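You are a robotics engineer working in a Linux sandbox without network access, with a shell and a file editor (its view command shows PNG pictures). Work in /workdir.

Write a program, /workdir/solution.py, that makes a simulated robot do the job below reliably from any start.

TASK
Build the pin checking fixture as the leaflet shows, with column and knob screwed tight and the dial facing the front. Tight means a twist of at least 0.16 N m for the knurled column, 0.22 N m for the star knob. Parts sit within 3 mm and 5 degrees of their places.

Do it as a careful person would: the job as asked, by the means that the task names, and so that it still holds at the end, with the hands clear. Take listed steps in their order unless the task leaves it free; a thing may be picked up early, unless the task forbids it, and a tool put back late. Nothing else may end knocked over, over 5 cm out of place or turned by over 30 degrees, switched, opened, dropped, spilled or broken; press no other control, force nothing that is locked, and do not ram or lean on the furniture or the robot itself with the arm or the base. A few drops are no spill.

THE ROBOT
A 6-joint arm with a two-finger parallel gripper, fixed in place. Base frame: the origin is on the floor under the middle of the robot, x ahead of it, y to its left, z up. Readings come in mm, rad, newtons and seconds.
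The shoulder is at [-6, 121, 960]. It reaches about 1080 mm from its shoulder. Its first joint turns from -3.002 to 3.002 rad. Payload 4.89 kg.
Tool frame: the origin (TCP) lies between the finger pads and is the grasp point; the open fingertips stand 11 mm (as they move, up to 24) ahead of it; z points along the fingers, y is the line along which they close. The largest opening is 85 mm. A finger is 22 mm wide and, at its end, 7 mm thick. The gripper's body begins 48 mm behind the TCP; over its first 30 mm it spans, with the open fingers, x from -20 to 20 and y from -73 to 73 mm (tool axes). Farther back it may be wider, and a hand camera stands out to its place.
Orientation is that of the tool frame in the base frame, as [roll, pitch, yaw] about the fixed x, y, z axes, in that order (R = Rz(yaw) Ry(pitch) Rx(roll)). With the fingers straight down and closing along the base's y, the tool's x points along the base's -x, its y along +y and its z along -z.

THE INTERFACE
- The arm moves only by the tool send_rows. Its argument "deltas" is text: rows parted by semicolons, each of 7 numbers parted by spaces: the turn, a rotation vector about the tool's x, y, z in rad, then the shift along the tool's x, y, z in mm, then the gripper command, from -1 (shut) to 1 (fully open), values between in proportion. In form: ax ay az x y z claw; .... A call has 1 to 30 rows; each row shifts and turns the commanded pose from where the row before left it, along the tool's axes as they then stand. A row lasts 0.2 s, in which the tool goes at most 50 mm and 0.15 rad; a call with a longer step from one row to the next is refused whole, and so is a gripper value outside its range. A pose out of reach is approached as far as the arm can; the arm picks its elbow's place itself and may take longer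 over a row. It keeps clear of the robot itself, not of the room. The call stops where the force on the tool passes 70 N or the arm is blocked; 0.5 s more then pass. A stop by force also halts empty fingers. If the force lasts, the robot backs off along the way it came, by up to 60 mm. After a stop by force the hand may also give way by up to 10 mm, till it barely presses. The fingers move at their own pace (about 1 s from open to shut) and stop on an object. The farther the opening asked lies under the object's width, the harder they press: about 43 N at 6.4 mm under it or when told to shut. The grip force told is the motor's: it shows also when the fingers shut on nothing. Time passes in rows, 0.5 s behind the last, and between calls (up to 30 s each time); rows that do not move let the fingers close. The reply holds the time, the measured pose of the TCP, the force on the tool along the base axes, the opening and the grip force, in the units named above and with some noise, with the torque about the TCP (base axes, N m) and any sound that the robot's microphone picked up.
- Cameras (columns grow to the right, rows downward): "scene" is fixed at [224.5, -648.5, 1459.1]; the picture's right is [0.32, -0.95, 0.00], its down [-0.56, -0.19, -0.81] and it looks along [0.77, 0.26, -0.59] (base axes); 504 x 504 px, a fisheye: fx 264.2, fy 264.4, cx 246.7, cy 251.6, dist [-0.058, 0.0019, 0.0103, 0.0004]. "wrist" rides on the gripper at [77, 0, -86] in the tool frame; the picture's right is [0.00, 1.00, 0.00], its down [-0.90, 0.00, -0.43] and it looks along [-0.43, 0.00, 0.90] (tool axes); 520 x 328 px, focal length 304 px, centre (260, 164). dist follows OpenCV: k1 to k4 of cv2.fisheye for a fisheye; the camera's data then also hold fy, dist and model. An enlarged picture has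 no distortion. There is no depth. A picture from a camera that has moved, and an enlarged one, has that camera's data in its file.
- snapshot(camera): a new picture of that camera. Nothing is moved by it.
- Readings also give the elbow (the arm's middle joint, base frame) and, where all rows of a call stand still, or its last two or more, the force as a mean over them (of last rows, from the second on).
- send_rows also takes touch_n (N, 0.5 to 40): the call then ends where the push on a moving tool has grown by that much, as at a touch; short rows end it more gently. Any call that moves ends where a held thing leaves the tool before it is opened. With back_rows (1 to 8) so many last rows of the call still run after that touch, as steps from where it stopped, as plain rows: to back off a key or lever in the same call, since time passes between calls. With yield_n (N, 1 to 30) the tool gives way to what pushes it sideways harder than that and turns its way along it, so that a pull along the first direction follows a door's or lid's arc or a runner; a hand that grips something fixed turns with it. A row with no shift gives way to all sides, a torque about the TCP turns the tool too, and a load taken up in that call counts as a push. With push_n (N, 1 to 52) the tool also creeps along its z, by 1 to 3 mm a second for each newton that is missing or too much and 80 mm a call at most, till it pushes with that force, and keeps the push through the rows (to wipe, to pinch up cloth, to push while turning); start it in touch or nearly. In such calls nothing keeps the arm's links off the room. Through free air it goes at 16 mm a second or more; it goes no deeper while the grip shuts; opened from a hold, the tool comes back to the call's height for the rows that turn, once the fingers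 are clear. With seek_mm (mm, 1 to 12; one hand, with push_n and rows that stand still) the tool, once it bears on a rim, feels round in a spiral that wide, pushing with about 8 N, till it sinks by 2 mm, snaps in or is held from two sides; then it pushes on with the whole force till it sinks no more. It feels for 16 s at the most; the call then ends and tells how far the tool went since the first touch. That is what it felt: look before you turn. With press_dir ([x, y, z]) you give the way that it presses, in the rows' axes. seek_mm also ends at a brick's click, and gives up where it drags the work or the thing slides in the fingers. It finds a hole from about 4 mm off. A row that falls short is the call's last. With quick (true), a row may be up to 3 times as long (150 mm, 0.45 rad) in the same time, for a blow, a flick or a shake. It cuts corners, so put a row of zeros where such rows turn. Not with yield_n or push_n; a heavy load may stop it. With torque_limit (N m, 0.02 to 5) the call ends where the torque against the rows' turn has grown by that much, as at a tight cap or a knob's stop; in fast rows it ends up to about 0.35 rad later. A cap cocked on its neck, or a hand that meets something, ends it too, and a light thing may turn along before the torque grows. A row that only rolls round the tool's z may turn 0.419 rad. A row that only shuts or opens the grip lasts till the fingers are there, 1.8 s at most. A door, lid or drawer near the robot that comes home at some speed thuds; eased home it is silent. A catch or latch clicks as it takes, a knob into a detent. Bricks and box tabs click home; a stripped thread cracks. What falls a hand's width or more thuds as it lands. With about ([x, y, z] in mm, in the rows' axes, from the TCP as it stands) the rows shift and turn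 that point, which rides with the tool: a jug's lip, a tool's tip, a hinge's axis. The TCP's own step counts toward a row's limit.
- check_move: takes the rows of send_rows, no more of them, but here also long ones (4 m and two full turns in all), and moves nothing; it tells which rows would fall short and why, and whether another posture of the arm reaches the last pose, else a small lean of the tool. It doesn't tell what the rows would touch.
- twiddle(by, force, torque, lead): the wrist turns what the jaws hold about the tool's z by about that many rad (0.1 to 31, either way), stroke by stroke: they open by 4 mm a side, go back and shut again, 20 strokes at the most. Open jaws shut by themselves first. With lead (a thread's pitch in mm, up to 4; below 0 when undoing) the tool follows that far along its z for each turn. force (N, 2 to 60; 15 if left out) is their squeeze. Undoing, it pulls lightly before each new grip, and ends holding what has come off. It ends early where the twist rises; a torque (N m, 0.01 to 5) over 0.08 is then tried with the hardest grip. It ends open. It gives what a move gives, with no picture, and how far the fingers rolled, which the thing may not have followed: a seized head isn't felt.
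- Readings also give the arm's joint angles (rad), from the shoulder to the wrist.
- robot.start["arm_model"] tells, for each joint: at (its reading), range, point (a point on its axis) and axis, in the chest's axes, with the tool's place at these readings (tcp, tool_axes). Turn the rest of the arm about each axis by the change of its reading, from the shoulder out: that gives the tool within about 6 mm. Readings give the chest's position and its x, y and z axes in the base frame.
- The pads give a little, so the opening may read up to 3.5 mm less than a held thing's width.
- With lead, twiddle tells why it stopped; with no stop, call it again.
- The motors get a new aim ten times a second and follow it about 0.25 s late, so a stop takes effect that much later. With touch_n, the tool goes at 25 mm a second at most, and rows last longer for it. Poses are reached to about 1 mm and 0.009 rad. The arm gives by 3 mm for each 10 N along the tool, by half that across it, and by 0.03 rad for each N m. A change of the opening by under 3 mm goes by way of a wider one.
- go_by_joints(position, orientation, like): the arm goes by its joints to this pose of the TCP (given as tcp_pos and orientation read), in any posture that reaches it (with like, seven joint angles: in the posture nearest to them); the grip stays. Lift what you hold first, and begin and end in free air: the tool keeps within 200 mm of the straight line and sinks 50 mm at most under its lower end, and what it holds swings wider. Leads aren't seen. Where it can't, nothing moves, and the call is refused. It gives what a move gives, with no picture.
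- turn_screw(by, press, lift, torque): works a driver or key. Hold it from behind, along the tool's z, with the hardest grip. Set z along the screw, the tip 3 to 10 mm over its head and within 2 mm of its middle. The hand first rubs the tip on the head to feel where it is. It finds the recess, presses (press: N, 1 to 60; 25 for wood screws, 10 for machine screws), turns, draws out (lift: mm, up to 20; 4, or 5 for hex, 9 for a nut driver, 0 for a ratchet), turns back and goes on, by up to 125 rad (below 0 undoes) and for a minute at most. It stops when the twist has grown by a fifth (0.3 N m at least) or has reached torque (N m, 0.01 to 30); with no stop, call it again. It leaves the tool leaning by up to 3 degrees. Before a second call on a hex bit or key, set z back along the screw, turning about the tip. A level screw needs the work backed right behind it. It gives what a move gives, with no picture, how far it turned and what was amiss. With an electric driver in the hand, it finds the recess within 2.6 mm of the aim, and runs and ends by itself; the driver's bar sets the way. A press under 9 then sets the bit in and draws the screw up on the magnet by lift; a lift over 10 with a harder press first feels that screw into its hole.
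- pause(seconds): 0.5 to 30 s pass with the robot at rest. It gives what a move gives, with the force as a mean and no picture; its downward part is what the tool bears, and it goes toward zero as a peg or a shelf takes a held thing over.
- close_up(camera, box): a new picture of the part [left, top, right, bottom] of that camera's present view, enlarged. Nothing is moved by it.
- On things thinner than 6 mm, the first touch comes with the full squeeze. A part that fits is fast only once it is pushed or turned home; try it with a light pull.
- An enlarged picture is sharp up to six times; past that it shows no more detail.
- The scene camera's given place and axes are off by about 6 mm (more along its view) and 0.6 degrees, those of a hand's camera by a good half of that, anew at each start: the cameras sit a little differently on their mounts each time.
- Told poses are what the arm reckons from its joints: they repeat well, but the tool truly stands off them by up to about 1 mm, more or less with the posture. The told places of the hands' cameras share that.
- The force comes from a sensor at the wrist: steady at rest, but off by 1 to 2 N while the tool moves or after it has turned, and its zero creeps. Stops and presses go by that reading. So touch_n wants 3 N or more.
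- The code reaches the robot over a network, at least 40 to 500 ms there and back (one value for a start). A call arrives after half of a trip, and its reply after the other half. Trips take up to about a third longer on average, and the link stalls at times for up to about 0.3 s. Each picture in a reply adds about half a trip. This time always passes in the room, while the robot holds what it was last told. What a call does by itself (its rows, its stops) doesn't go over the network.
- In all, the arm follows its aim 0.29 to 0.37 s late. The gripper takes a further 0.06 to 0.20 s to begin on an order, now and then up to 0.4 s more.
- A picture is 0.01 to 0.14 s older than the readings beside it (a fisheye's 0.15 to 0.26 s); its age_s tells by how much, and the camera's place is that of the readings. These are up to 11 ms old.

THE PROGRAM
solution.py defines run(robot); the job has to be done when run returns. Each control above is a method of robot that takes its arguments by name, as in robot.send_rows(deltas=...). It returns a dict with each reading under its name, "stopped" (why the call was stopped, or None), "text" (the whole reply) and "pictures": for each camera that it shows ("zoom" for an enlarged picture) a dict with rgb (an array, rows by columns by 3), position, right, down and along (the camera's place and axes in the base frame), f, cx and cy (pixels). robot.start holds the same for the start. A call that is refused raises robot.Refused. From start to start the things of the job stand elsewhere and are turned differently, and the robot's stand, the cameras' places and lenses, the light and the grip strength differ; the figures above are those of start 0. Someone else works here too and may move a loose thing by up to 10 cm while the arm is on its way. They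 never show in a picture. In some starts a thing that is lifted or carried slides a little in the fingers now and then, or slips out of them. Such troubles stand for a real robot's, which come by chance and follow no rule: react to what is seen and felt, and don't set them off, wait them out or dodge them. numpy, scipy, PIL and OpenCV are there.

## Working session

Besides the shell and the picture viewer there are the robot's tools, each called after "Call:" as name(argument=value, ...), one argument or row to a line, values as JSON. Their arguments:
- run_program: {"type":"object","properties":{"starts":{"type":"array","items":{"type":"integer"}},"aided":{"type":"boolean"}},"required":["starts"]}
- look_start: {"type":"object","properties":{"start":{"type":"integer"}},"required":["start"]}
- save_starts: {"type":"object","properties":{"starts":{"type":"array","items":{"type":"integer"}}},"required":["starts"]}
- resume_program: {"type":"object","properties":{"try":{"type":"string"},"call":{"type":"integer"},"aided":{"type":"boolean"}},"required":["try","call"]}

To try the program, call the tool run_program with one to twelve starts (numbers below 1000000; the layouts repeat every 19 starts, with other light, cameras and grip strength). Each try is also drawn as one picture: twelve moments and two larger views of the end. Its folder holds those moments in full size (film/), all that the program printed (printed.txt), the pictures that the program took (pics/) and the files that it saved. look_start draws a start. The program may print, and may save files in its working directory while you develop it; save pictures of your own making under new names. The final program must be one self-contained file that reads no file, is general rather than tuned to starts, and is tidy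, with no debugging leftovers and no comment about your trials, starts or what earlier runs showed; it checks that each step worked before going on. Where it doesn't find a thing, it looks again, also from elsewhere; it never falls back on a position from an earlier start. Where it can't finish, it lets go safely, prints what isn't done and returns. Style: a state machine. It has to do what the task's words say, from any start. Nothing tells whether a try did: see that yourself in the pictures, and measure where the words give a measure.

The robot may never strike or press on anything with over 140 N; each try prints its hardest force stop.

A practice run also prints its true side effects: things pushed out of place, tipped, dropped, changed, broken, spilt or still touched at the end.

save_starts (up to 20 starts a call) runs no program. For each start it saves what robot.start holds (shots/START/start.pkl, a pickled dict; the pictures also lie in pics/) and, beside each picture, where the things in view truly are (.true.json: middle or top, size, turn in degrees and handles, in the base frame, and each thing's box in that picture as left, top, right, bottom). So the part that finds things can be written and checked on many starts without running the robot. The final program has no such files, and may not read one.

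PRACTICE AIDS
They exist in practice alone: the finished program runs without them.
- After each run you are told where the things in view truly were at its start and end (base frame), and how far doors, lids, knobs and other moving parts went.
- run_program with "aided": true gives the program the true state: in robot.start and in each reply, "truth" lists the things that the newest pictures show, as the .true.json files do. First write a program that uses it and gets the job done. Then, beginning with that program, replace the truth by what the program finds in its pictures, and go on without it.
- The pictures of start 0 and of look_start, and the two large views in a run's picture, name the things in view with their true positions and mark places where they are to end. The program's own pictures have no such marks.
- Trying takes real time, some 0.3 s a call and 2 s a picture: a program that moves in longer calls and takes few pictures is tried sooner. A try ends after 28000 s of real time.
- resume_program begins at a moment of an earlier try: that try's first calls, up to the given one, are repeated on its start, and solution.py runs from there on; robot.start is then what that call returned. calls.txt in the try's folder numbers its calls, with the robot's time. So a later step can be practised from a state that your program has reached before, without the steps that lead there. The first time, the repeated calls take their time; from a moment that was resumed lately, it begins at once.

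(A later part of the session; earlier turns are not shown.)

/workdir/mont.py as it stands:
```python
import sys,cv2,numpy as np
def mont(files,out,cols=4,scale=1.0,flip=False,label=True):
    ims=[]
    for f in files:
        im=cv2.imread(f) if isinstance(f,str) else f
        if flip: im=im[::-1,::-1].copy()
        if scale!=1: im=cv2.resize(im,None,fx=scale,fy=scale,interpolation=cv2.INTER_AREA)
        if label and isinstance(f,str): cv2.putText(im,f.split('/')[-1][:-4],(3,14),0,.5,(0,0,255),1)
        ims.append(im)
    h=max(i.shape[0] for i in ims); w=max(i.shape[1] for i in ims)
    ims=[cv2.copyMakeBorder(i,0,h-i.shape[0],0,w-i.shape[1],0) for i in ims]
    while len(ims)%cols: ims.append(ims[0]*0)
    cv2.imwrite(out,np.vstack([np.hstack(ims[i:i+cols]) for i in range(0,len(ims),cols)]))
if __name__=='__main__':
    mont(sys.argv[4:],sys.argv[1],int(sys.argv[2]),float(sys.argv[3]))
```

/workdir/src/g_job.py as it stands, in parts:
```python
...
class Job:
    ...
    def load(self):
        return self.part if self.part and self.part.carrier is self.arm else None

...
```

```bash
cd /workdir; cat z_dev.py; cat ts.sh tr.sh resume.py tru.py pv.py replay.py; ls runs | tail -30
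```

```text
# ---------------------------------------------------------------- development only
import pickle, time, traceback
np.set_printoptions(precision=2, suppress=True, linewidth=200)


class Recorder:
    def __init__(self, robot):
        self._robot, self.start, self.Refused = robot, robot.start, robot.Refused
        self.log = [('start', {}, self._lean(robot.start))]

    def _lean(self, reply):
        return {k: ({n: {a: b for a, b in p.items() if a != 'rgb'} for n, p in v.items()} if k == 'pictures' else v)
                for k, v in reply.items()}

    def __getattr__(self, name):
        def call(**kw):
            try:
                reply = getattr(self._robot, name)(**kw)
            except self.Refused as e:
                self.log.append((name, kw, {'refused': str(e)}))
                raise
            self.log.append((name, kw, self._lean(reply)))
            return reply
        return call


NAMES = {'base': 'fixture base', 'block': 'parts block', 'cradle': 'pin cradle', 'left vee block': 'vee block', 'right vee block': 'vee block'}


def brief(pose):
    return np.r_[pose[:3, 3], turn_vector(pose) / DEGREE]


def truth_pose(thing, t):
    rest = thing.kind.rests[0]
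    pts = apply(rest, thing.kind.shape.points)
    yaw = t['yaw'] * DEGREE
    return shift(*t['centre']) @ turn(z=yaw) @ shift(*-(pts.min(0) + pts.max(0)) / 2) @ rest


PATIENCE = 5
STATES = 'survey calibrate choose hunt locate prepare aim grip lift carry seat screw tighten release set_down verify inspect recover finish'.split()


def dump_state(job):
    w = job.world
    names = {id(t): t.name for t in w.things}
    return dict(things={t.name: (names.get(id(t.carrier)), t.place, (t.last_seen, getattr(t, 'last_rest', None)), list(t.false_leads)) for t in w.things},
                maps=(np.packbits(w.bare), np.packbits(w.on_bench), np.packbits(w.clutter), w.border), shaken=job.shaken,
                camera=(job.camera.correction, job.camera.bench_tint, job.camera.mount, job.camera.plain.focal, job.camera.plain.centre, job.camera.plain.size))


def load_state(job, state):
    w = job.world
    named = {t.name: t for t in w.things}
    for name, (carrier, place, last_seen, leads) in state['things'].items():
        t = named[name]
        t.carrier, t.place, (t.last_seen, t.last_rest), t.false_leads = named.get(carrier), place, last_seen, leads
    w.bare, w.on_bench, w.clutter = (np.unpackbits(m)[:w.bare.size].reshape(w.bare.shape).astype(bool) for m in state['maps'][:3])
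    w.border, job.shaken, job.calibrated = state['maps'][3], state['shaken'], True
    c = job.camera
    c.correction, c.bench_tint, c.mount, c.plain.focal, c.plain.centre, c.plain.size = state['camera']


RESUME = None
EXPERIMENT = None


class DevJob(Job):
    def __init__(self, robot):
        if RESUME:
            robot.start = dict(robot.pause(seconds=0.5), pictures=robot.snapshot(camera='wrist')['pictures'])
        super().__init__(robot)
        self.states = {}
        if RESUME:
            load_state(self, RESUME)
            self.survey = (lambda: EXPERIMENT(self)) if EXPERIMENT else (lambda: self.choose)
        for name in STATES:
            self.wrap(name, getattr(self, name))

    def wrap(self, name, state):
        def wrapped():
            return self.enter(state)
        wrapped.__name__ = name
        setattr(self, name, wrapped)

    def enter(self, state):
        print('>>', state.__name__, self.part.name if self.part else '', 'call', len(self.robot.log) - 1, 't=%.0f' % self.arm.reply['time'])
        if state.__name__ == 'choose':
            self.states[len(self.robot.log) - 1] = dump_state(self)
        if state.__name__ == 'release':
            self.at_release = self.arm.pose, self.part.place if self.load else None
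        result = state()
        if state.__name__ == 'verify' and self.at_release[1] is not None and self.part.pose is not None:
            tool, place = self.at_release
            true = inverse(tool) @ self.part.pose
            print('   IN-HAND error (tool frame)', true[:3, 3] - place[:3, 3], 'tilt %.1f' % (angle_between(true[:3, 2], place[:3, 2]) / DEGREE))
        if state.__name__ == 'calibrate':
            self.use_truth()
        if state.__name__ == 'prepare':
            p = self.plan
            print('   plan', self.part.name, 'FIT' if p.fitting else 'MOVE', 'w', p.width, 'open', p.opening, 'lean pick %.0f' % (lean_of(self.part.pose @ p.hold) / DEGREE),
                  'tips', apply(p.hold, [0, 0, finger_reach(p.width)]).round(1), 'goal', brief(p.goal).round(0))
        return result

    def use_truth(self):
        truth = {(t['name'], tuple(t['centre'])): t for _, _, r in self.robot.log for t in r.get('truth') or []}
        truth = list(truth.values())
        for thing in self.world.things if truth else ():
            if thing.carrier:
                continue
            if thing is self.world.leaflet:
                print('   leaflet', None if thing.pose is None else brief(thing.pose)[[0, 1, 5]], [t['centre'] for t in truth if t['name'] == 'leaflet'][:1])
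                continue
            c = [t for t in truth if t['name'] == NAMES.get(thing.name, thing.name)]
            if not c:
                print('   no truth for', thing.name)
                continue
            t = min(c, key=lambda t: norm(thing.middle - t['centre'])) if thing.pose is not None else c[0]
            truth.remove(t)
            if thing.pose is None or norm(thing.middle - t['centre']) > 6:
                print('   WRONG', thing.name, None if thing.pose is None else thing.middle, t['centre'])
                thing.pose = truth_pose(thing, t)
        self.world.mark_clutter()

    def trace(self, what, *more):
        arm, out = self.arm, []
        for m in more:
            if isinstance(m, Match):
                part = next((t for t in more if isinstance(t, Thing)), self.part)
                old = self.world.base.pose if what == 'base' else part.pose
                frame = arm.pose if what == 'load' else self.world.base.pose if what == 'verify' else np.eye(4)
                d = np.r_[frame[:3, :3].T @ (m.pose[:3, 3] - old[:3, 3]), frame[:3, :3].T @ turn_vector(m.pose @ inverse(old)) / DEGREE]
                out.append('s=%.2f seen=%.2f ' % (m.support, m.seen) + (str(brief(m.pose)[[0, 1, 2, 5]]) if what == 'base' else str(d)))
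            elif isinstance(m, np.ndarray) and m.ndim == 2:
                out.append('off %s F %s w %.1f %s' % (np.r_[arm.pose[:3, 3] - m[:3, 3], turn_vector(arm.pose @ inverse(m)) / DEGREE],
                                                   np.array(arm.reply.get('mean force', arm.reply['wrist_force'])), arm.width, (arm.reply['stopped'] or '').split('; the comm')[0].replace('the force on the tool changed by as much as was asked', 'touch')))
                extra = [l for l in arm.reply['text'].split('\n') if ':' not in l or l.split(':')[0] not in arm.reply]
                out.append(' '.join(extra)[:300] if what == 'twiddle' else '')
            else:
                out.append(m.name if isinstance(m, Thing) else str(m))
        if what == 'calibration':
            out.append(str(brief(self.camera.correction)))
        print('  ', what, *out)


def run(robot):
    import sys
    robot = Recorder(robot)
    job = DevJob(robot)
    out, sys.stdout = sys.stdout, open('trace.txt', 'w')
    try:
        job.run()
    except Exception:
        print(traceback.format_exc())
    finally:
        pickle.dump(robot.log, open('log.pkl', 'wb'))
        pickle.dump(job.states, open('states.pkl', 'wb'))
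        sys.stdout.close()
        sys.stdout = out
#!/bin/bash
# short trace: troubles, plans that are not plain, verifies out of the ordinary
for d in "$@"; do echo "=== $d"; python - "$d" <<'P'
import sys,re
out=[];touch=0
for l in open('/workdir/runs/%s/trace.txt'%sys.argv[1]):
    l=l.rstrip()
    if l.startswith('   touch'): touch+=1; continue
    if l.startswith('   twist'):
        if not out or not out[-1].startswith('   twist'): out.append('   twist')
        out[-1]+=' '+l.split()[1]; continue
    if l.startswith('>>'):
        if l.split()[1]=='tighten' and out and out[-1].startswith('   twist'): out[-1]+=' |'
        if touch>1: out.append('   touches %d'%touch)
        touch=0; last=l
        if l.split()[1] in('hunt','recover','finish','set_down','inspect'): out.append(l)
        continue
    m=re.search(r's=([0-9.]+)',l)
    if l.startswith(('   base','   load','   aim')) and m and float(m.group(1))>=0.62: continue
    if l.startswith(('   grip','   hover','   set down','   leaflet [')): continue
    if l.startswith('   twiddle') and (l.endswith('  ') or 'rose to the torque' in l or l.split()[-2]=='w'): continue
    if l.startswith('   calibration') and float(l.split()[1])>0.85: continue
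    if l.startswith('   plan') and ' FIT ' in l: continue
    if l.startswith('   IN-HAND'):
        v=[float(x) for x in re.findall(r'-?\d+\.?\d*',l)]
        if max(map(abs,v[:3]))<1.5 and v[3]<3: continue
    if l.startswith('   verify'):
        a,b=map(float,re.search(r'misfit (\S+) mm (\S+) deg',l).groups())
        if a<1.8 and b<3.4 and float(m.group(1))>0.6: continue
    out.append(l[:170]+('' if l.startswith('   plan') else '  @'+' '.join(last.split()[1:2]+last.split()[-2:-1])))
print('\n'.join(out[:int(__import__('os').environ.get('N',40))]))
P
done
#!/bin/bash
grep -v -E '^>> (choose|locate|prepare|lift|aim|release|grip|seat|screw|carry)' /workdir/runs/$1/trace.txt | cut -c1-${2:-200}
"""python resume.py RUN CALL [experiment.py]: builds the dev solution with the state of RUN at its last 'choose' at or before CALL."""
import sys,os,pickle,base64,zlib,subprocess
d='/workdir/runs/'+sys.argv[1]; call=int(sys.argv[2])
states=pickle.load(open(d+'/states.pkl','rb'))
c=max(k for k in states if k<=call); print('resume at call',c)
subprocess.run(['/workdir/build.sh','dev'])
with open('/workdir/solution.py','a') as f:
    f.write('\n\nimport base64, zlib\nRESUME = pickle.loads(zlib.decompress(base64.b64decode(%r)))\n'%base64.b64encode(zlib.compress(pickle.dumps(states[c]))))
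    if len(sys.argv)>3: f.write(open(sys.argv[3]).read()+'\nEXPERIMENT = experiment\n')
import pickle,sys
L=pickle.load(open(f'/workdir/runs/{sys.argv[1]}/log.pkl','rb')); last={}
for i,l in enumerate(L):
    for t in l[2].get('truth') or []:
        if any(n in t['name'] for n in sys.argv[2:]):
            v=([int(x) for x in t['centre']],int(t['yaw']),t['tilt'])
            if v not in last.setdefault(t['name'],[])[-2 if 'vee' in t['name'] else -1:]: last[t['name']].append(v); print(i,t['name'],*v)
"""python pv.py RUN call...: raw pictures at these calls (nearest picture at or after)."""
import sys,pickle,glob,os,cv2
from mont import mont
ims=[]
d=None
for a in sys.argv[1:]:
    if '_' in a:
        d='/workdir/runs/'+a; L=pickle.load(open(d+'/log.pkl','rb'))
        fs=sorted((f for f in glob.glob(d+'/pics/*.png') if 'scene' not in f),key=lambda f:int(os.path.basename(f).split('_')[0]))
        files=dict(zip([i for i,l in enumerate(L) if l[2].get('pictures')],fs)); continue
    c=min(i for i in files if i>=int(a)); im=cv2.imread(files[c]); cv2.putText(im,str(c),(4,16),0,.55,(0,0,255),2); ims.append(im)
mont(ims,'/workdir/pics/d.png',int(os.environ.get('C',3)),float(os.environ.get('S',1)))
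"""from replay import *; job=replay('runs/014_start6', upto=call) re-runs the current code against the recorded replies."""
from dev import *
class Stop(BaseException): pass
class Player:
    class Refused(Exception): pass
    def __init__(s,d,upto=None):
        s.d=d; s.all=pickle.load(open(d+'/log.pkl','rb')); s.upto=upto or len(s.all)-1; s.log=[s.all[0]]
        fs=sorted((f for f in glob.glob(d+'/pics/*.png') if 'scene' not in f),key=lambda f:int(os.path.basename(f).split('_')[0])); s.files=dict(zip([i for i,l in enumerate(s.all) if l[2].get('pictures')],fs)); s.start=s.full(0)
    def full(s,i):
        r=dict(s.all[i][2])
        r['pictures']={n:dict(p,rgb=cv2.imread(s.files[i])[:,:,::-1].copy()) for n,p in r.get('pictures',{}).items() if n!='scene'}
        return r
    def __getattr__(s,name):
        def call(**kw):
            i=len(s.log)
            if i>s.upto or s.all[i][0]!=name: print('STOP at',i,name); raise Stop
            s.log.append(s.all[i])
            if 'refused' in s.all[i][2]: raise s.Refused(s.all[i][2]['refused'])
            return s.full(i)
        return call
def replay(d,upto=None,quiet=True):
    import io,contextlib
    job=DevJob(Player(d,upto)); job.taken=[]; pic=job.picture
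    def picture(*a): v=pic(*a); v.call=len(job.robot.log)-1; job.taken.append(v); return v
    job.picture=picture
    with contextlib.redirect_stdout(io.StringIO() if quiet else sys.stdout):
        try: job.run()
        except Stop: pass
    return job
def show(d,calls,out='pics/d.png',cols=3,quiet=True):
    """Overlays, for the pictures at these calls, the world as believed right after the state that took them."""
    import io,contextlib
    job=DevJob(Player(d,None)); ims={}; pend=[]; pic=job.picture
    def flush():
        for v in pend: 
            b=job.world.bodies(); ims[v.call]=draw(v,b); cv2.putText(ims[v.call],str(v.call),(4,16),0,.55,(0,0,255),2)
        pend.clear()
    def picture(*a):
        v=pic(*a); v.call=len(job.robot.log)-1
        if v.call in calls: pend.append(v)
        return v
    job.picture=picture; ent=job.enter; fol=job.arm.follow
    def enter(s):
        try: return ent(s)
        finally:
            flush()
            if len(ims)==len(calls): raise Stop
    def follow(*a,**k):
        if job.load: flush()
        return fol(*a,**k)
    job.enter=enter; job.arm.follow=follow
    with contextlib.redirect_stdout(io.StringIO() if quiet else sys.stdout):
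        try: job.run()
        except Stop: pass
    L=[ims[c] for c in calls if c in ims]; L+=[L[0]*0]*(-len(L)%cols)
    cv2.imwrite(out,np.vstack([np.hstack(L[i:i+cols]) for i in range(0,len(L),cols)])); return job
if __name__=='__main__': show(sys.argv[1],[int(a) for a in sys.argv[2:]])
008_start16
008_start17
008_start18
008_start3
009_start6
010_start6
011_start6
012_start6
013_start6
014_start6
015_start6
016_start6
017_start6
018_start6
019_start0
019_start1
019_start2
019_start3
020_start3
021_start3
022_start3
023_start3
024_start3
025_start3
026_start0
026_start1
026_start2
026_start4
026_start5
026_start7
```

View /workdir/pics/leaflet.png

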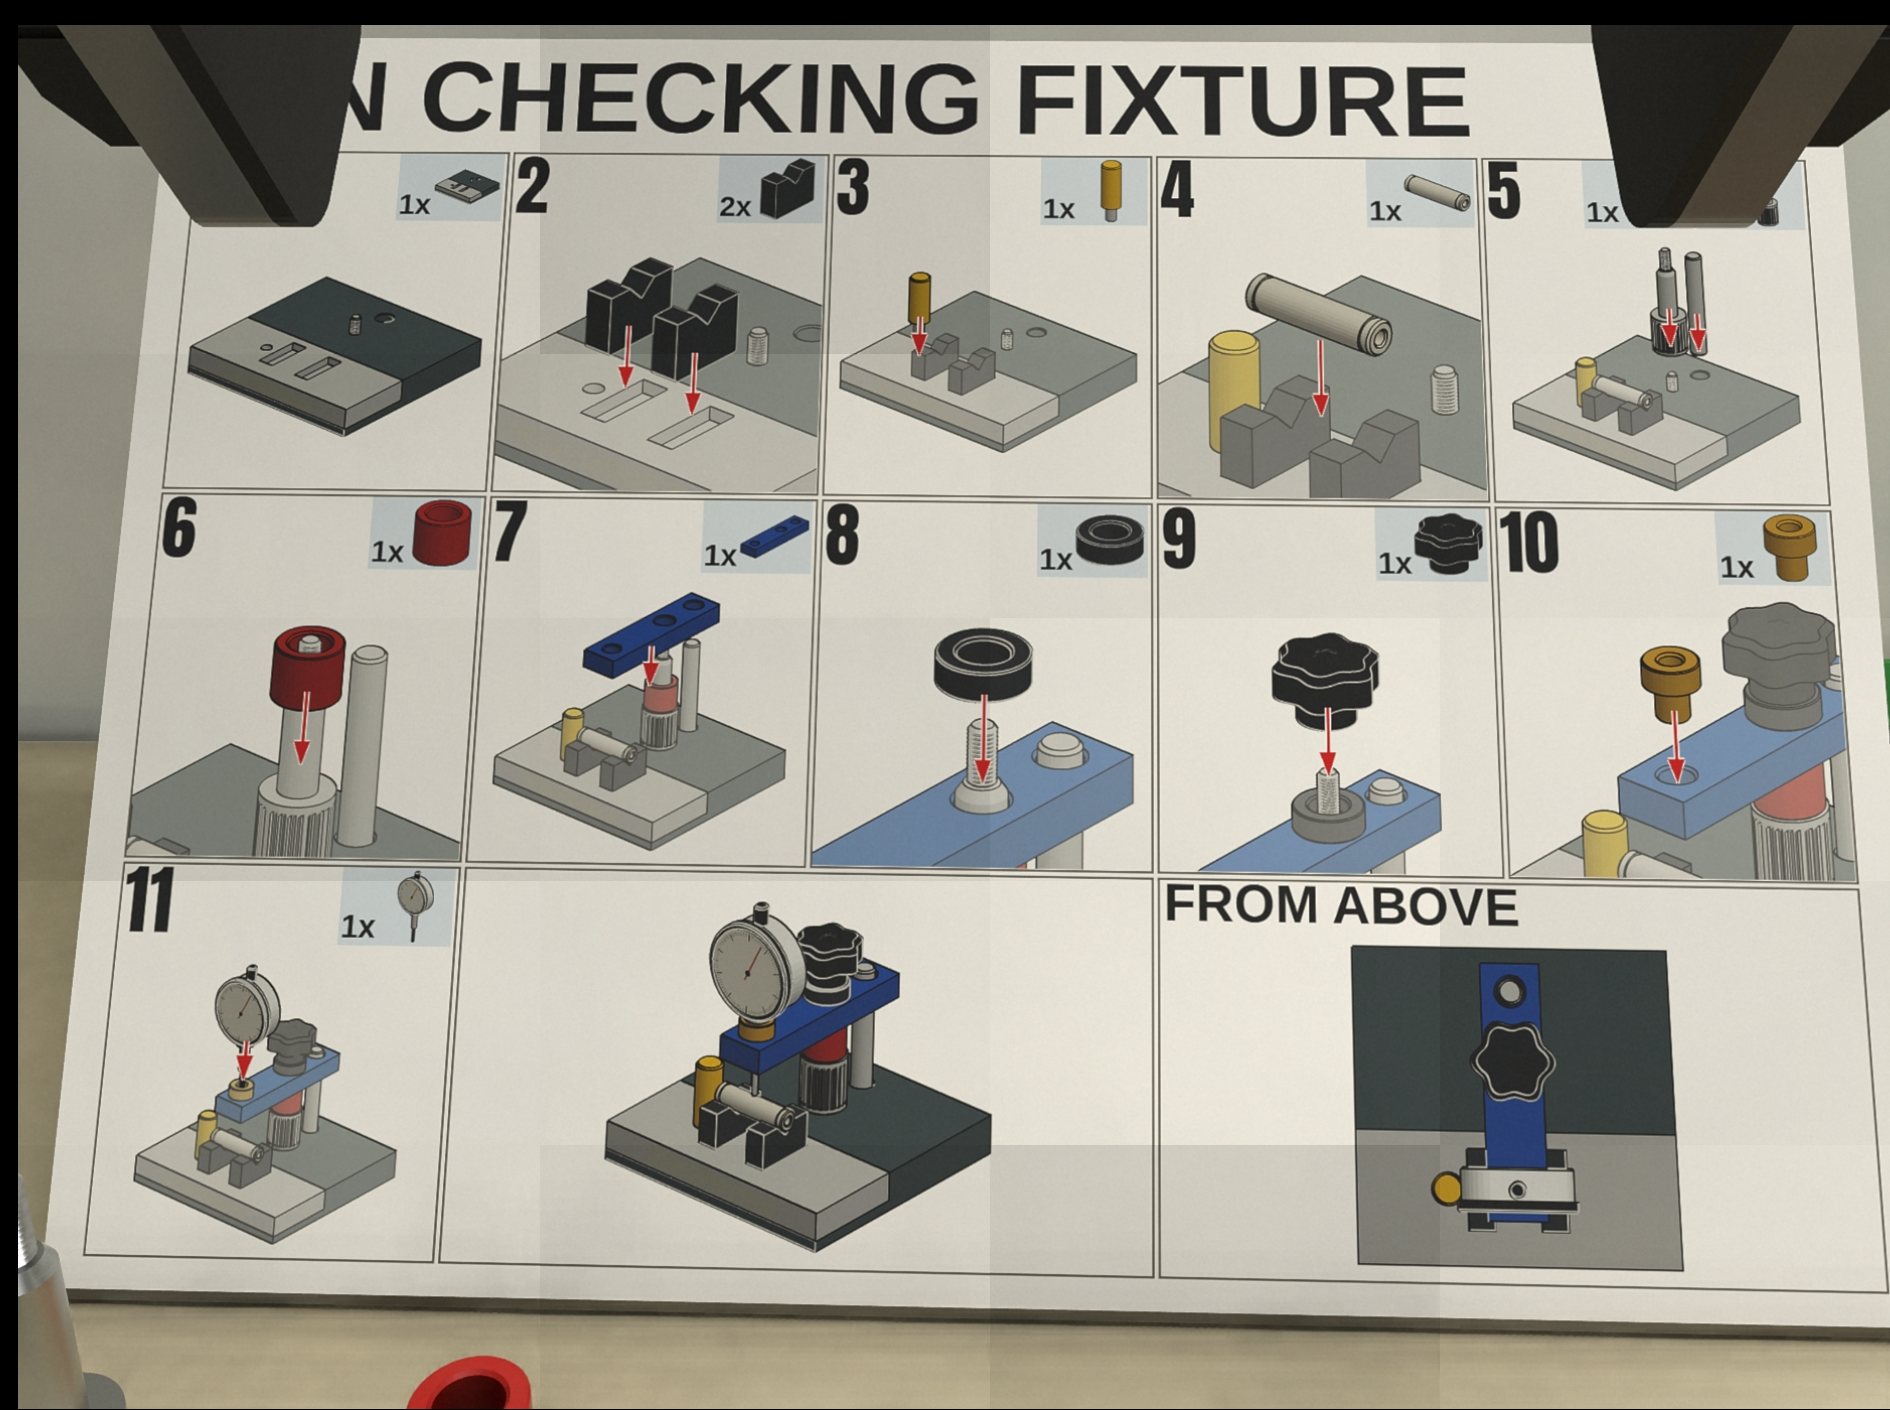

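```bash
cd /workdir; N=45 ./ts.sh 026_start0 026_start1 026_start2 026_start7 | cut -c1-190
```

```text
=== 026_start0
   touches 2
   verify s=0.74 seen=0.96 [-1.91 -0.84 -4.92 -0.07  0.67  0.48] reference pin misfit 2.3 mm 0.8 deg  @verify 146
   IN-HAND error (tool frame) [-1.88  1.68  0.51] tilt 3.6  @verify 146
   twist 0.19 0.27
height sleeve, grip: the fingers shut to 0 mm, not to 24 mm  @grip 219
>> recover height sleeve call 223 t=520
   twist 0.1 0.15 0.17 0.2 0.25 0.28 0.34
   verify s=0.91 seen=0.76 [-1.54  0.04 -0.32 -2.45  0.06 -6.44] gauge arm misfit 1.5 mm 6.4 deg  @verify 355
gauge arm: it sits 1.5 mm and 6.4 degrees off its place  @verify 355
   verify s=0.27 seen=1.00 [-0.77 -2.98 -0.71  0.18  0.03 -4.98] star knob misfit 3.2 mm 0.2 deg  @verify 355
star knob: it is not seen in its place  @verify 355
gauge arm, grip: the fingers shut to 32 mm, not to 28 mm  @grip 363
>> recover gauge arm call 367 t=965
>> hunt star knob call 391 t=1007
>> hunt star knob call 410 t=1052
star knob, hunt: the star knob is not found  @hunt 410
>> recover star knob call 434 t=1106
>> hunt star knob call 436 t=1109
   plan star knob MOVE w 35.5 open 43.5 lean pick 28 tips [ 0.8 -1.4 12.7] goal [ 540.   20.  740.   -0.   -0. -180.]
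   aim s=0.10 seen=1.00 [ 2.37 -0.21  0.16 -0.    0.    2.98]  @aim 443
star knob, aim: it is not where it was seen  @aim 443
>> recover star knob call 447 t=1142
>> finish star knob call 450 t=1149
Not done: star knob, brass bush, dial gauge  @finish 450
=== 026_start1
   load s=0.54 seen=0.55 [-0.14 -0.05  0.    0.01 -0.   -0.01]  @carry 72
   touches 2
   IN-HAND error (tool frame) [0.02 0.08 2.15] tilt 0.8  @verify 146
   twist 0.29
star knob, screw: it does not go in  @screw 320
   touches 32
>> recover star knob call 418 t=848
>> set_down star knob call 419 t=851
   load s=0.34 seen=0.64 [ 1.19  0.4   0.12 -0.01  0.   -0.01]  @set_down 419
star knob, carry: the arm did not get there (stopped in row 8: the held thing left the tool; the commanded pose is now the measured one)  @carry 439
>> recover star knob call 440 t=892
>> inspect star knob call 442 t=896
   verify s=0.96 seen=0.28 [ 1.88 -0.56  4.41 -0.06 -0.14  0.03] height sleeve misfit 5.1 mm 0.3 deg  @inspect 442
height sleeve: it sits 5.1 mm and 0.3 degrees off its place  @inspect 442
height sleeve, prepare: there is no way to grip it  @prepare 448
>> recover height sleeve call 448 t=908
>> hunt height sleeve call 450 t=928
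height sleeve, prepare: there is no way to grip it  @prepare 467
>> recover height sleeve call 467 t=966
>> hunt height sleeve call 469 t=985
height sleeve, hunt: the height sleeve is not found  @hunt 469
>> recover height sleeve call 493 t=1028
>> hunt height sleeve call 495 t=1031
height sleeve, hunt: the height sleeve is not found  @hunt 495
>> recover height sleeve call 520 t=1085
>> finish height sleeve call 522 t=1088
Not done: height sleeve, star knob, brass bush, dial gauge  @finish 522
=== 026_start2
   touches 4
end stop, carry: the arm did not get there (stopped in row 9: the held thing left the tool; the commanded pose is now the measured one)  @carry 111
>> recover end stop call 112 t=224
>> inspect end stop call 114 t=229
>> hunt end stop call 120 t=240
   verify s=0.77 seen=0.93 [-2.54 -0.98 -3.68  0.01 -0.18  1.39] reference pin misfit 3.6 mm 1.4 deg  @verify 176
reference pin: it sits 3.6 mm and 1.4 degrees off its place  @verify 176
   IN-HAND error (tool frame) [ 2.87 -0.96  1.18] tilt 1.3  @verify 176
   verify s=0.78 seen=1.00 [ 2.09 -0.44 -4.89 -0.03 -0.29  0.44] reference pin misfit 2.4 mm 0.5 deg  @verify 199
   IN-HAND error (tool frame) [-2.04 -1.55  3.  ] tilt 0.4  @verify 199
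   twist 0.29
   plan thick washer MOVE w 26 open 42 lean pick 30 tips [7.7 2.1 7.3] goal [ 640. -260.  740.    0.    0.  -45.]
>> set_down thick washer call 339 t=805
thick washer, carry: the arm did not get there (stopped in row 23: the held thing left the tool; the commanded pose is now the measured one)  @carry 360
>> recover thick washer call 361 t=862
>> inspect thick washer call 363 t=866
   verify s=0.86 seen=0.42 [-0.3   0.36 -0.68  0.   -0.28 -1.22] reference pin misfit 1.8 mm 1.0 deg  @inspect 363
>> hunt thick washer call 369 t=881
   aim s=0.12 seen=1.00 [-0.28 -2.46  0.11 -0.    0.   -0.45]  @aim 373
thick washer, aim: it is not where it was seen  @aim 373
>> recover thick washer call 377 t=902
>> hunt thick washer call 380 t=909
>> finish thick washer call 382 t=913
Not done: thick washer, star knob, brass bush, dial gauge  @finish 382
=== 026_start7
   WRONG dial gauge None [832.0, -97.0, 750.0]  @calibrate 19
   load s=0.55 seen=0.51 [ 0.66  0.04  0.07 -0.   -0.02 -0.01]  @seat 136
reference pin, seat: it does not go in  @seat 140
   touches 32
>> recover reference pin call 238 t=455
>> finish reference pin call 240 t=463
Not done: reference pin, knurled column, guide rod, height sleeve, gauge arm, thick washer, star knob, brass bush, dial gauge  @finish 240
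```

```bash
cd /workdir; cat runs/026_start4/printed.txt | head -40; ls runs/026_start4 runs/026_start4/film; grep -n -A22 'carry reference pin' runs/026_start7/trace.txt | cut -c1-200 | head -40
```

```text
runs/026_start4:
calls.txt
film
film.png
log.pkl
pics
printed.txt
solution.py
states.pkl
trace.txt

runs/026_start4/film:
00_0s.png
01_29s.png
02_89s.png
03_113s.png
04_142s.png
05_205s.png
06_257s.png
07_441s.png
08_544s.png
09_680s.png
10_1041s.png
11_1105s.png
91:>> carry reference pin call 130 t=263
92-   base s=0.99 seen=0.82 [764.78 202.03 739.75 109.56]
93-   load s=0.88 seen=0.50 [-0.32  0.13 -0.05 -0.    0.02 -0.03]
94-   load s=0.93 seen=0.52 [ 0.03  0.14 -0.65 -0.    0.73 -0.04]
95-   base s=0.97 seen=0.68 [765.14 201.89 739.8  109.59]
96->> seat reference pin call 136 t=275
97-   hover off [ 0.58 -0.25  4.59 -0.16 -0.27  0.27] F [2.  1.2 2.6] w 12.0  
98-   touch off [-0.32  0.35 -0.81 -0.09  0.07  0.21] F [ 0.1 -0.1  0.6] w 12.0 stopped in row 6: touch 
99-   load s=0.55 seen=0.51 [ 0.66  0.04  0.07 -0.   -0.02 -0.01]
100-   load s=0.77 seen=0.46 [-0.07 -0.25 -6.82 -0.   -1.3  -0.19]
101->> seat reference pin call 140 t=282
102-   hover off [-0.13 -0.32  6.16  0.44 -0.19 -0.12] F [-0.7  0.3 -0.4] w 12.0  
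103-   touch off [-0.33 -0.12  5.36  0.37  0.03 -0.12] F [0.1 0.  0.6] w 12.0 stopped in row 6: touch 
104-   touch off [-0.53  0.98  5.36  0.37  0.03 -0.12] F [-0.2 -0.2  0.6] w 12.0 stopped in row 8: touch 
105-   touch off [ 0.27 -0.42  5.56  0.37  0.03 -0.12] F [-0.5 -0.2  0.1] w 12.0 stopped in row 7: touch 
106-   touch off [ 0.17 -1.02  5.26  0.37  0.03 -0.23] F [-0.1 -0.2  0.4] w 12.0 stopped in row 8: touch 
107-   touch off [ 0.37 -1.02  5.36  0.37  0.03 -0.23] F [0.6 0.2 0.6] w 12.0 stopped in row 8: touch 
108-   touch off [-0.03  0.88  5.76  0.37  0.03 -0.12] F [-0.8 -0.2  0.2] w 12.0 stopped in row 7: touch 
109-   touch off [-1.03  0.08  5.36  0.59 -0.26 -0.36] F [ 1.  -0.1  0.6] w 12.0 stopped in row 8: touch 
110-   touch off [-0.73  1.28  5.36  0.55 -0.15 -0.24] F [-0.2  0.3  0.2] w 12.0 stopped in row 8: touch 
111-   touch off [-0.83  1.18  5.46  0.55 -0.15 -0.24] F [ 0.3 -0.1  0.6] w 12.0 stopped in row 7: touch 
112-   touch off [ 0.47 -1.32  5.56  0.18  0.03 -0.12] F [-0.6  0.5  0.5] w 12.0 stopped in row 7: touch 
113-   touch off [ 0.77 -0.32  6.06  0.16  0.09 -0.23] F [-0.5 -0.3  0.2] w 12.0 stopped in row 7: touch 
```

```bash
cd /workdir; OMP_NUM_THREADS=1 C=3 S=1 python pv.py 026_start7 124 129 134 135 139 239; python tru.py 026_start7 'reference pin' | head; sed -n 125,141p runs/026_start7/calls.txt | cut -c1-220
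```

```text
0 reference pin [572, 449, 763] 28 90
128 reference pin [572, 448, 764] -150 90
130 reference pin [572, 448, 790] -149 90
131 reference pin [802, 212, 906] 9 90
132 reference pin [801, 212, 880] 9 90
134 reference pin [802, 212, 810] 9 90
137 reference pin [803, 213, 803] -69 98
138 reference pin [802, 213, 799] -70 108
139 reference pin [801, 214, 793] -71 111
140 reference pin [801, 214, 794] -71 111
125 252.3 s send_rows
126 253.8 s send_rows
127 258.1 s send_rows
128 260.2 s send_rows
129 260.5 s close_up
130 263.3 s send_rows
131 270.3 s send_rows
132 271.6 s send_rows
133 271.9 s snapshot
134 275.0 s send_rows
135 275.4 s close_up
136 275.9 s snapshot
137 278.1 s send_rows
138 279.7 s send_rows
139 281.7 s send_rows
140 282.1 s close_up
141 283.7 s send_rowsTraceback (most recent call last):
  File "/workdir/pv.py", line 11, in <module>
    c=min(i for i in files if i>=int(a)); im=cv2.imread(files[c]); cv2.putText(im,str(c),(4,16),0,.55,(0,0,255),2); ims.append(im)
ValueError: min() iterable argument is empty
```

View /workdir/pics/d.png

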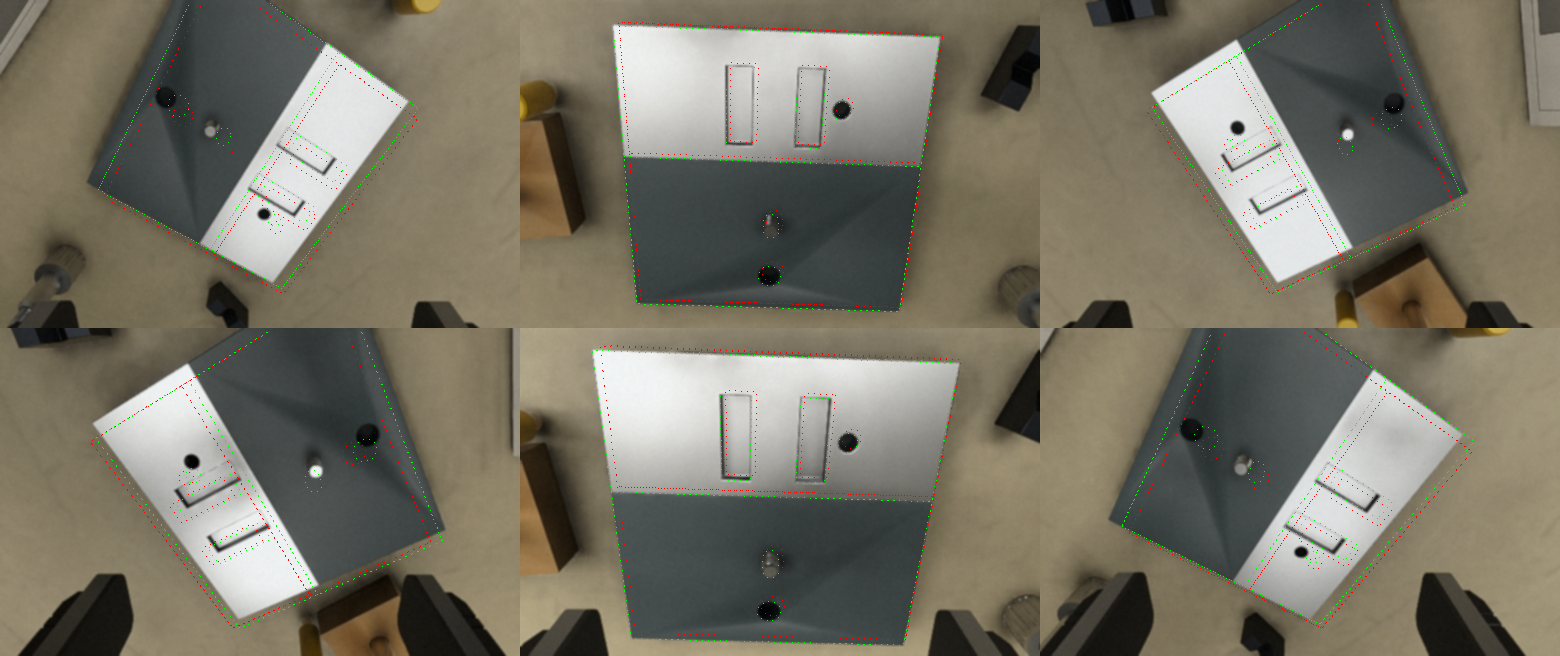

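```bash
cd /workdir; OMP_NUM_THREADS=1 C=2 S=1.3 python pv.py 026_start7 129 135 136 140; python - <<'E'
import pickle
L=pickle.load(open('runs/026_start7/log.pkl','rb'))
for i in (134,137,138,139):
    r=L[i][2]; print(i,L[i][1].get('deltas')[:300],r['tcp_pos'],r['wrist_force'],r['width'])
    print([t for t in r['truth'] if 'pin' in t['name'] or 'stop' in t['name']])
E
```

```text
134 0.000 0.000 0.000 -0.000 0.100 8.900 -1.000;0.000 0.000 0.000 -0.000 0.100 8.900 -1.000;0.000 0.000 0.000 -0.100 0.100 8.800 -1.000;0.000 0.000 0.000 0.000 0.000 8.900 -1.000;0.000 0.000 0.000 -0.000 0.100 8.900 -1.000;0.000 0.000 0.000 -0.000 0.100 8.900 -1.000;0.000 0.000 0.000 -0.100 0.100 8.800  [802.1, 212.7, 829.0] [1.1, -0.8, -4.4] 12.0
[{'name': 'reference pin', 'centre': [802.0, 212.0, 810.0], 'size': [12.0, 12.0, 48.0], 'yaw': 9.0, 'tilt': 90, 'foot_top_z': [804.0, 816.0]}, {'name': 'end stop', 'centre': [812.0, 184.0, 776.0], 'size': [15.0, 15.0, 49.0], 'yaw': -147.0, 'tilt': 0, 'foot_top_z': [751.0, 800.0]}, {'name': 'pin cradle', 'centre': [572.0, 448.0, 750.0], 'size': [70.0, 50.0, 20.0], 'yaw': -62.0, 'tilt': 0, 'foot_top_z': [740.0, 760.0]}]
137 0.000 0.000 0.000 0.000 -0.000 3.200 -1.000;0.000 0.000 0.000 0.000 -0.000 3.300 -1.000;0.000 0.000 0.000 0.000 -0.000 3.200 -1.000;0.000 0.000 0.000 0.000 -0.000 3.300 -1.000;0.000 0.000 0.000 0.000 -0.000 -0.000 -1.000 [802.6, 212.9, 820.7] [-0.1, 1.8, 3.1] 12.0
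[{'name': 'reference pin', 'centre': [803.0, 213.0, 803.0], 'size': [12.0, 12.0, 48.0], 'yaw': -69.0, 'tilt': 98, 'foot_top_z': [793.0, 812.0]}, {'name': 'end stop', 'centre': [812.0, 184.0, 776.0], 'size': [15.0, 15.0, 49.0], 'yaw': -148.0, 'tilt': 0, 'foot_top_z': [751.0, 800.0]}, {'name': 'pin cradle', 'centre': [572.0, 448.0, 750.0], 'size': [70.0, 50.0, 20.0], 'yaw': -62.0, 'tilt': 0, 'foot_top_z': [740.0, 760.0]}]
138 0.004 0.002 -0.000 0.200 -0.500 2.500 -1.000;0.004 0.001 -0.000 0.200 -0.500 2.500 -1.000;0.000 0.000 -0.000 -0.000 0.000 -0.000 -1.000 [802.3, 212.4, 814.7] [2.0, 1.2, 2.6] 12.0
[{'name': 'reference pin', 'centre': [802.0, 213.0, 799.0], 'size': [12.0, 12.0, 48.0], 'yaw': -70.0, 'tilt': 108, 'foot_top_z': [786.0, 812.0]}, {'name': 'end stop', 'centre': [812.0, 184.0, 776.0], 'size': [15.0, 15.0, 49.0], 'yaw': -148.0, 'tilt': 0, 'foot_top_z': [751.0, 800.0]}, {'name': 'pin cradle', 'centre': [572.0, 448.0, 750.0], 'size': [70.0, 50.0, 20.0], 'yaw': -62.0, 'tilt': 0, 'foot_top_z': [740.0, 760.0]}]
139 0.000 0.000 0.000 0.000 -0.000 0.800 -1.000;0.000 0.000 0.000 0.000 -0.000 0.800 -1.000;0.000 0.000 0.000 0.000 -0.000 0.800 -1.000;0.000 0.000 0.000 0.000 -0.000 0.800 -1.000;0.000 0.000 0.000 0.000 -0.000 0.800 -1.000;0.000 0.000 0.000 0.000 -0.000 0.800 -1.000;0.000 0.000 0.000 0.000 -0.000 0.800 [801.4, 213.0, 809.3] [0.1, -0.1, 0.6] 12.0
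[{'name': 'reference pin', 'centre': [801.0, 214.0, 793.0], 'size': [12.0, 12.0, 48.0], 'yaw': -71.0, 'tilt': 111, 'foot_top_z': [779.0, 808.0]}, {'name': 'end stop', 'centre': [812.0, 184.0, 776.0], 'size': [15.0, 15.0, 49.0], 'yaw': -141.0, 'tilt': 0, 'foot_top_z': [751.0, 800.0]}, {'name': 'pin cradle', 'centre': [572.0, 448.0, 750.0], 'size': [70.0, 50.0, 20.0], 'yaw': -62.0, 'tilt': 0, 'foot_top_z': [740.0, 760.0]}]
```

View /workdir/pics/d.png

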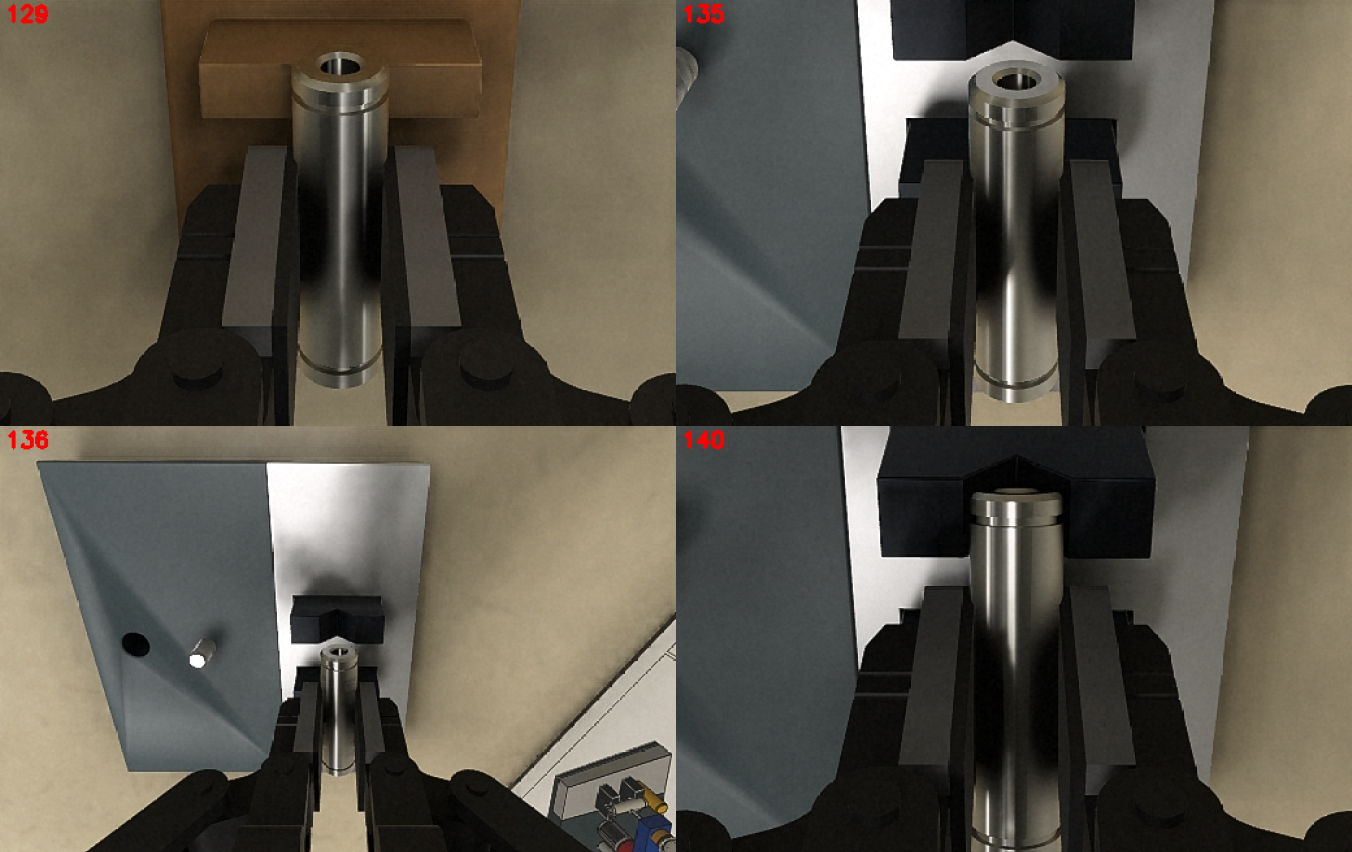

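```bash
cd /workdir; grep -n -A14 'carry star knob' runs/026_start1/trace.txt | cut -c1-170 | head -30; python tru.py 026_start1 'knob' | tail -12; python tru.py 026_start2 'end stop' | sed -n 1,12p;  python tru.py 026_start2 'washer' | tail -8; for r in 0 4 5; do grep -A4 -E '>> screw' runs/026_start$r/trace.txt | grep touch | cut -c1-120; done
```

```text
242:>> carry star knob call 315 t=692
243-   base s=0.97 seen=0.81 [ 725.02  133.07  739.85 -164.54]
244-   load s=0.76 seen=0.64 [ 0.02 -0.05 -0.13 -0.03 -0.12  0.11]
245-   load s=0.76 seen=0.64 [-0.09 -0.04 -0.19 -0.02 -0.58  0.07]
246-   base s=0.95 seen=0.76 [ 725.13  133.03  739.87 -164.51]
247->> screw star knob call 320 t=698
248-   hover off [ 0.68  0.53 16.54 -0.12  0.11  0.12] F [-1.1  0.   2.7] w 33.5  
249-   touch off [ 0.28  0.23 10.94 -0.09 -0.    0.06] F [ 0.2 -1.5  0.3] w 33.5 stopped in row 9: touch 
250-   touch off [ 0.28  0.43 11.04 -0.12  0.11  0.06] F [ 0.4 -0.6  0.4] w 33.5 stopped in row 8: touch 
251-   touch off [ 0.08  0.03 10.74 -0.12  0.11  0.12] F [1.6 0.  0.9] w 33.5 stopped in row 7: touch 
252-   touch off [-0.42 -0.17 11.04  0.21 -0.4   0.12] F [ 2.7  1.7 -0.2] w 33.5 stopped in row 8: touch 
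253-   touch off [ 0.38 -0.27 10.84 -0.01 -0.04  0.12] F [ 0.4  1.1 -0.3] w 33.5 stopped in row 7: touch 
254-   touch off [ 0.38  0.53 11.04 -0.09 -0.    0.12] F [ 0.4 -0.3  0. ] w 33.5 stopped in row 7: touch 
255-   touch off [-0.22 -0.17 11.04  0.1  -0.25  0.12] F [ 2.6  1.6 -0.8] w 33.5 stopped in row 8: touch 
256-   touch off [ 0.38 -0.17 10.64  0.03 -0.03  0.12] F [ 0.4  1.  -0.1] w 33.5 stopped in row 7: touch 
--
297:>> carry star knob call 439 t=890
298-star knob, carry: the arm did not get there (stopped in row 8: the held thing left the tool; the commanded pose is now the measured one)
299->> recover star knob call 440 t=892
300->> choose star knob call 442 t=896
301->> inspect star knob call 442 t=896
302-   base s=0.91 seen=1.00 [ 725.01  133.25  740.14 -164.45]
303-   verify s=1.00 seen=0.30 [ 0.06 -0.26 -0.15  0.04 -0.07 -0.23] left vee block misfit 0.2 mm 1.0 deg
304-   verify s=1.00 seen=0.46 [-0.09  0.22 -0.45  0.02  0.03  0.06] right vee block misfit 0.6 mm 0.7 deg
305-   verify s=0.93 seen=1.00 [ 0.    0.23 -0.15  0.29  0.04  0.14] end stop misfit 0.3 mm 0.2 deg
306-   verify s=0.81 seen=0.46 [-0.14 -0.11 -0.81 -0.07  0.08  1.57] reference pin misfit 0.5 mm 1.1 deg
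307-   verify s=0.81 seen=0.55 [ 0.37  0.04 -0.28  0.14 -0.26  0.16] knurled column misfit 0.6 mm 0.2 deg
308-   verify s=0.75 seen=0.37 [ 0.53  0.95 -0.64  0.44 -0.09  0.04] guide rod misfit 1.4 mm 0.8 deg
309-   verify s=0.96 seen=0.28 [ 1.88 -0.56  4.41 -0.06 -0.14  0.03] height sleeve misfit 5.1 mm 0.3 deg
310-height sleeve: it sits 5.1 mm and 0.3 degrees off its place
414 star knob [731, 113, 859] 136 0
415 star knob [731, 114, 859] 136 1
416 star knob [731, 114, 857] 136 1
417 star knob [731, 114, 858] 136 1
419 star knob [733, 115, 907] 136 0
420 star knob [539, -260, 812] 60 1
422 star knob [540, -259, 761] 60 1
423 star knob [540, -259, 753] 60 1
424 star knob [540, -259, 752] 60 0
437 star knob [540, -259, 753] 60 0
439 star knob [540, -259, 778] 60 0
440 star knob [590, -277, 752] 62 180
0 end stop [609, 235, 764] -89 0
109 end stop [609, 235, 765] -89 1
111 end stop [609, 235, 790] -89 1
112 end stop [609, 234, 764] -84 0
132 end stop [609, 234, 765] -84 0
134 end stop [609, 234, 790] -84 0
135 end stop [796, 212, 899] 140 0
136 end stop [796, 212, 898] 140 0
137 end stop [796, 210, 803] 140 0
140 end stop [796, 211, 790] 140 0
141 end stop [796, 211, 791] 140 0
142 end stop [796, 212, 776] 140 0
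340 thick washer [639, -260, 924] -168 0
341 thick washer [640, -260, 804] -168 0
343 thick washer [640, -260, 753] -168 0
344 thick washer [641, -260, 745] -168 0
345 thick washer [641, -260, 744] -168 0
358 thick washer [640, -261, 745] -168 0
360 thick washer [641, -261, 770] -168 0
361 thick washer [835, 239, 832] 49 177
   touch off [-0.18 -0.28  5.64 -0.02 -0.08 -0.14] F [ 0.3 -0.7 -3.2] w 26.1 stopped in row 16: touch 
   touch off [ 0.18 -0.26  8.   -0.11 -0.01 -0.19] F [-1.1  0.2  0.1] w 33.5 stopped in row 11: touch 
   touch off [ 0.14  0.2   5.89  0.02  0.43 -0.2 ] F [ 1.5 -0.4 -3. ] w 25.5 stopped in row 15: touch 
   touch off [ 0.66  0.57 11.48  0.01 -0.08 -0.07] F [ 0.2 -1.  -0.3] w 33.6 stopped in row 10: touch 
   touch off [-0.14 -0.03  7.58  0.01 -0.08 -0.07] F [ 0.4 -0.8  0.1] w 33.6 stopped in row 10: touch 
   touch off [-0.04 -0.05  6.24 -0.07 -0.04  0.21] F [-0.3  0.  -0.6] w 25.6 stopped in row 15: touch 
   touch off [-0.04  0.33  8.19 -0.1   0.09 -0.11] F [0.2 0.  0.3] w 33.5 stopped in row 11: touch 
```

```bash
cd /workdir; OMP_NUM_THREADS=1 C=3 S=1 python pv.py 026_start2 364 366 368 371 375 377 026_start1 443 445 447
```

```text
(no output)
```

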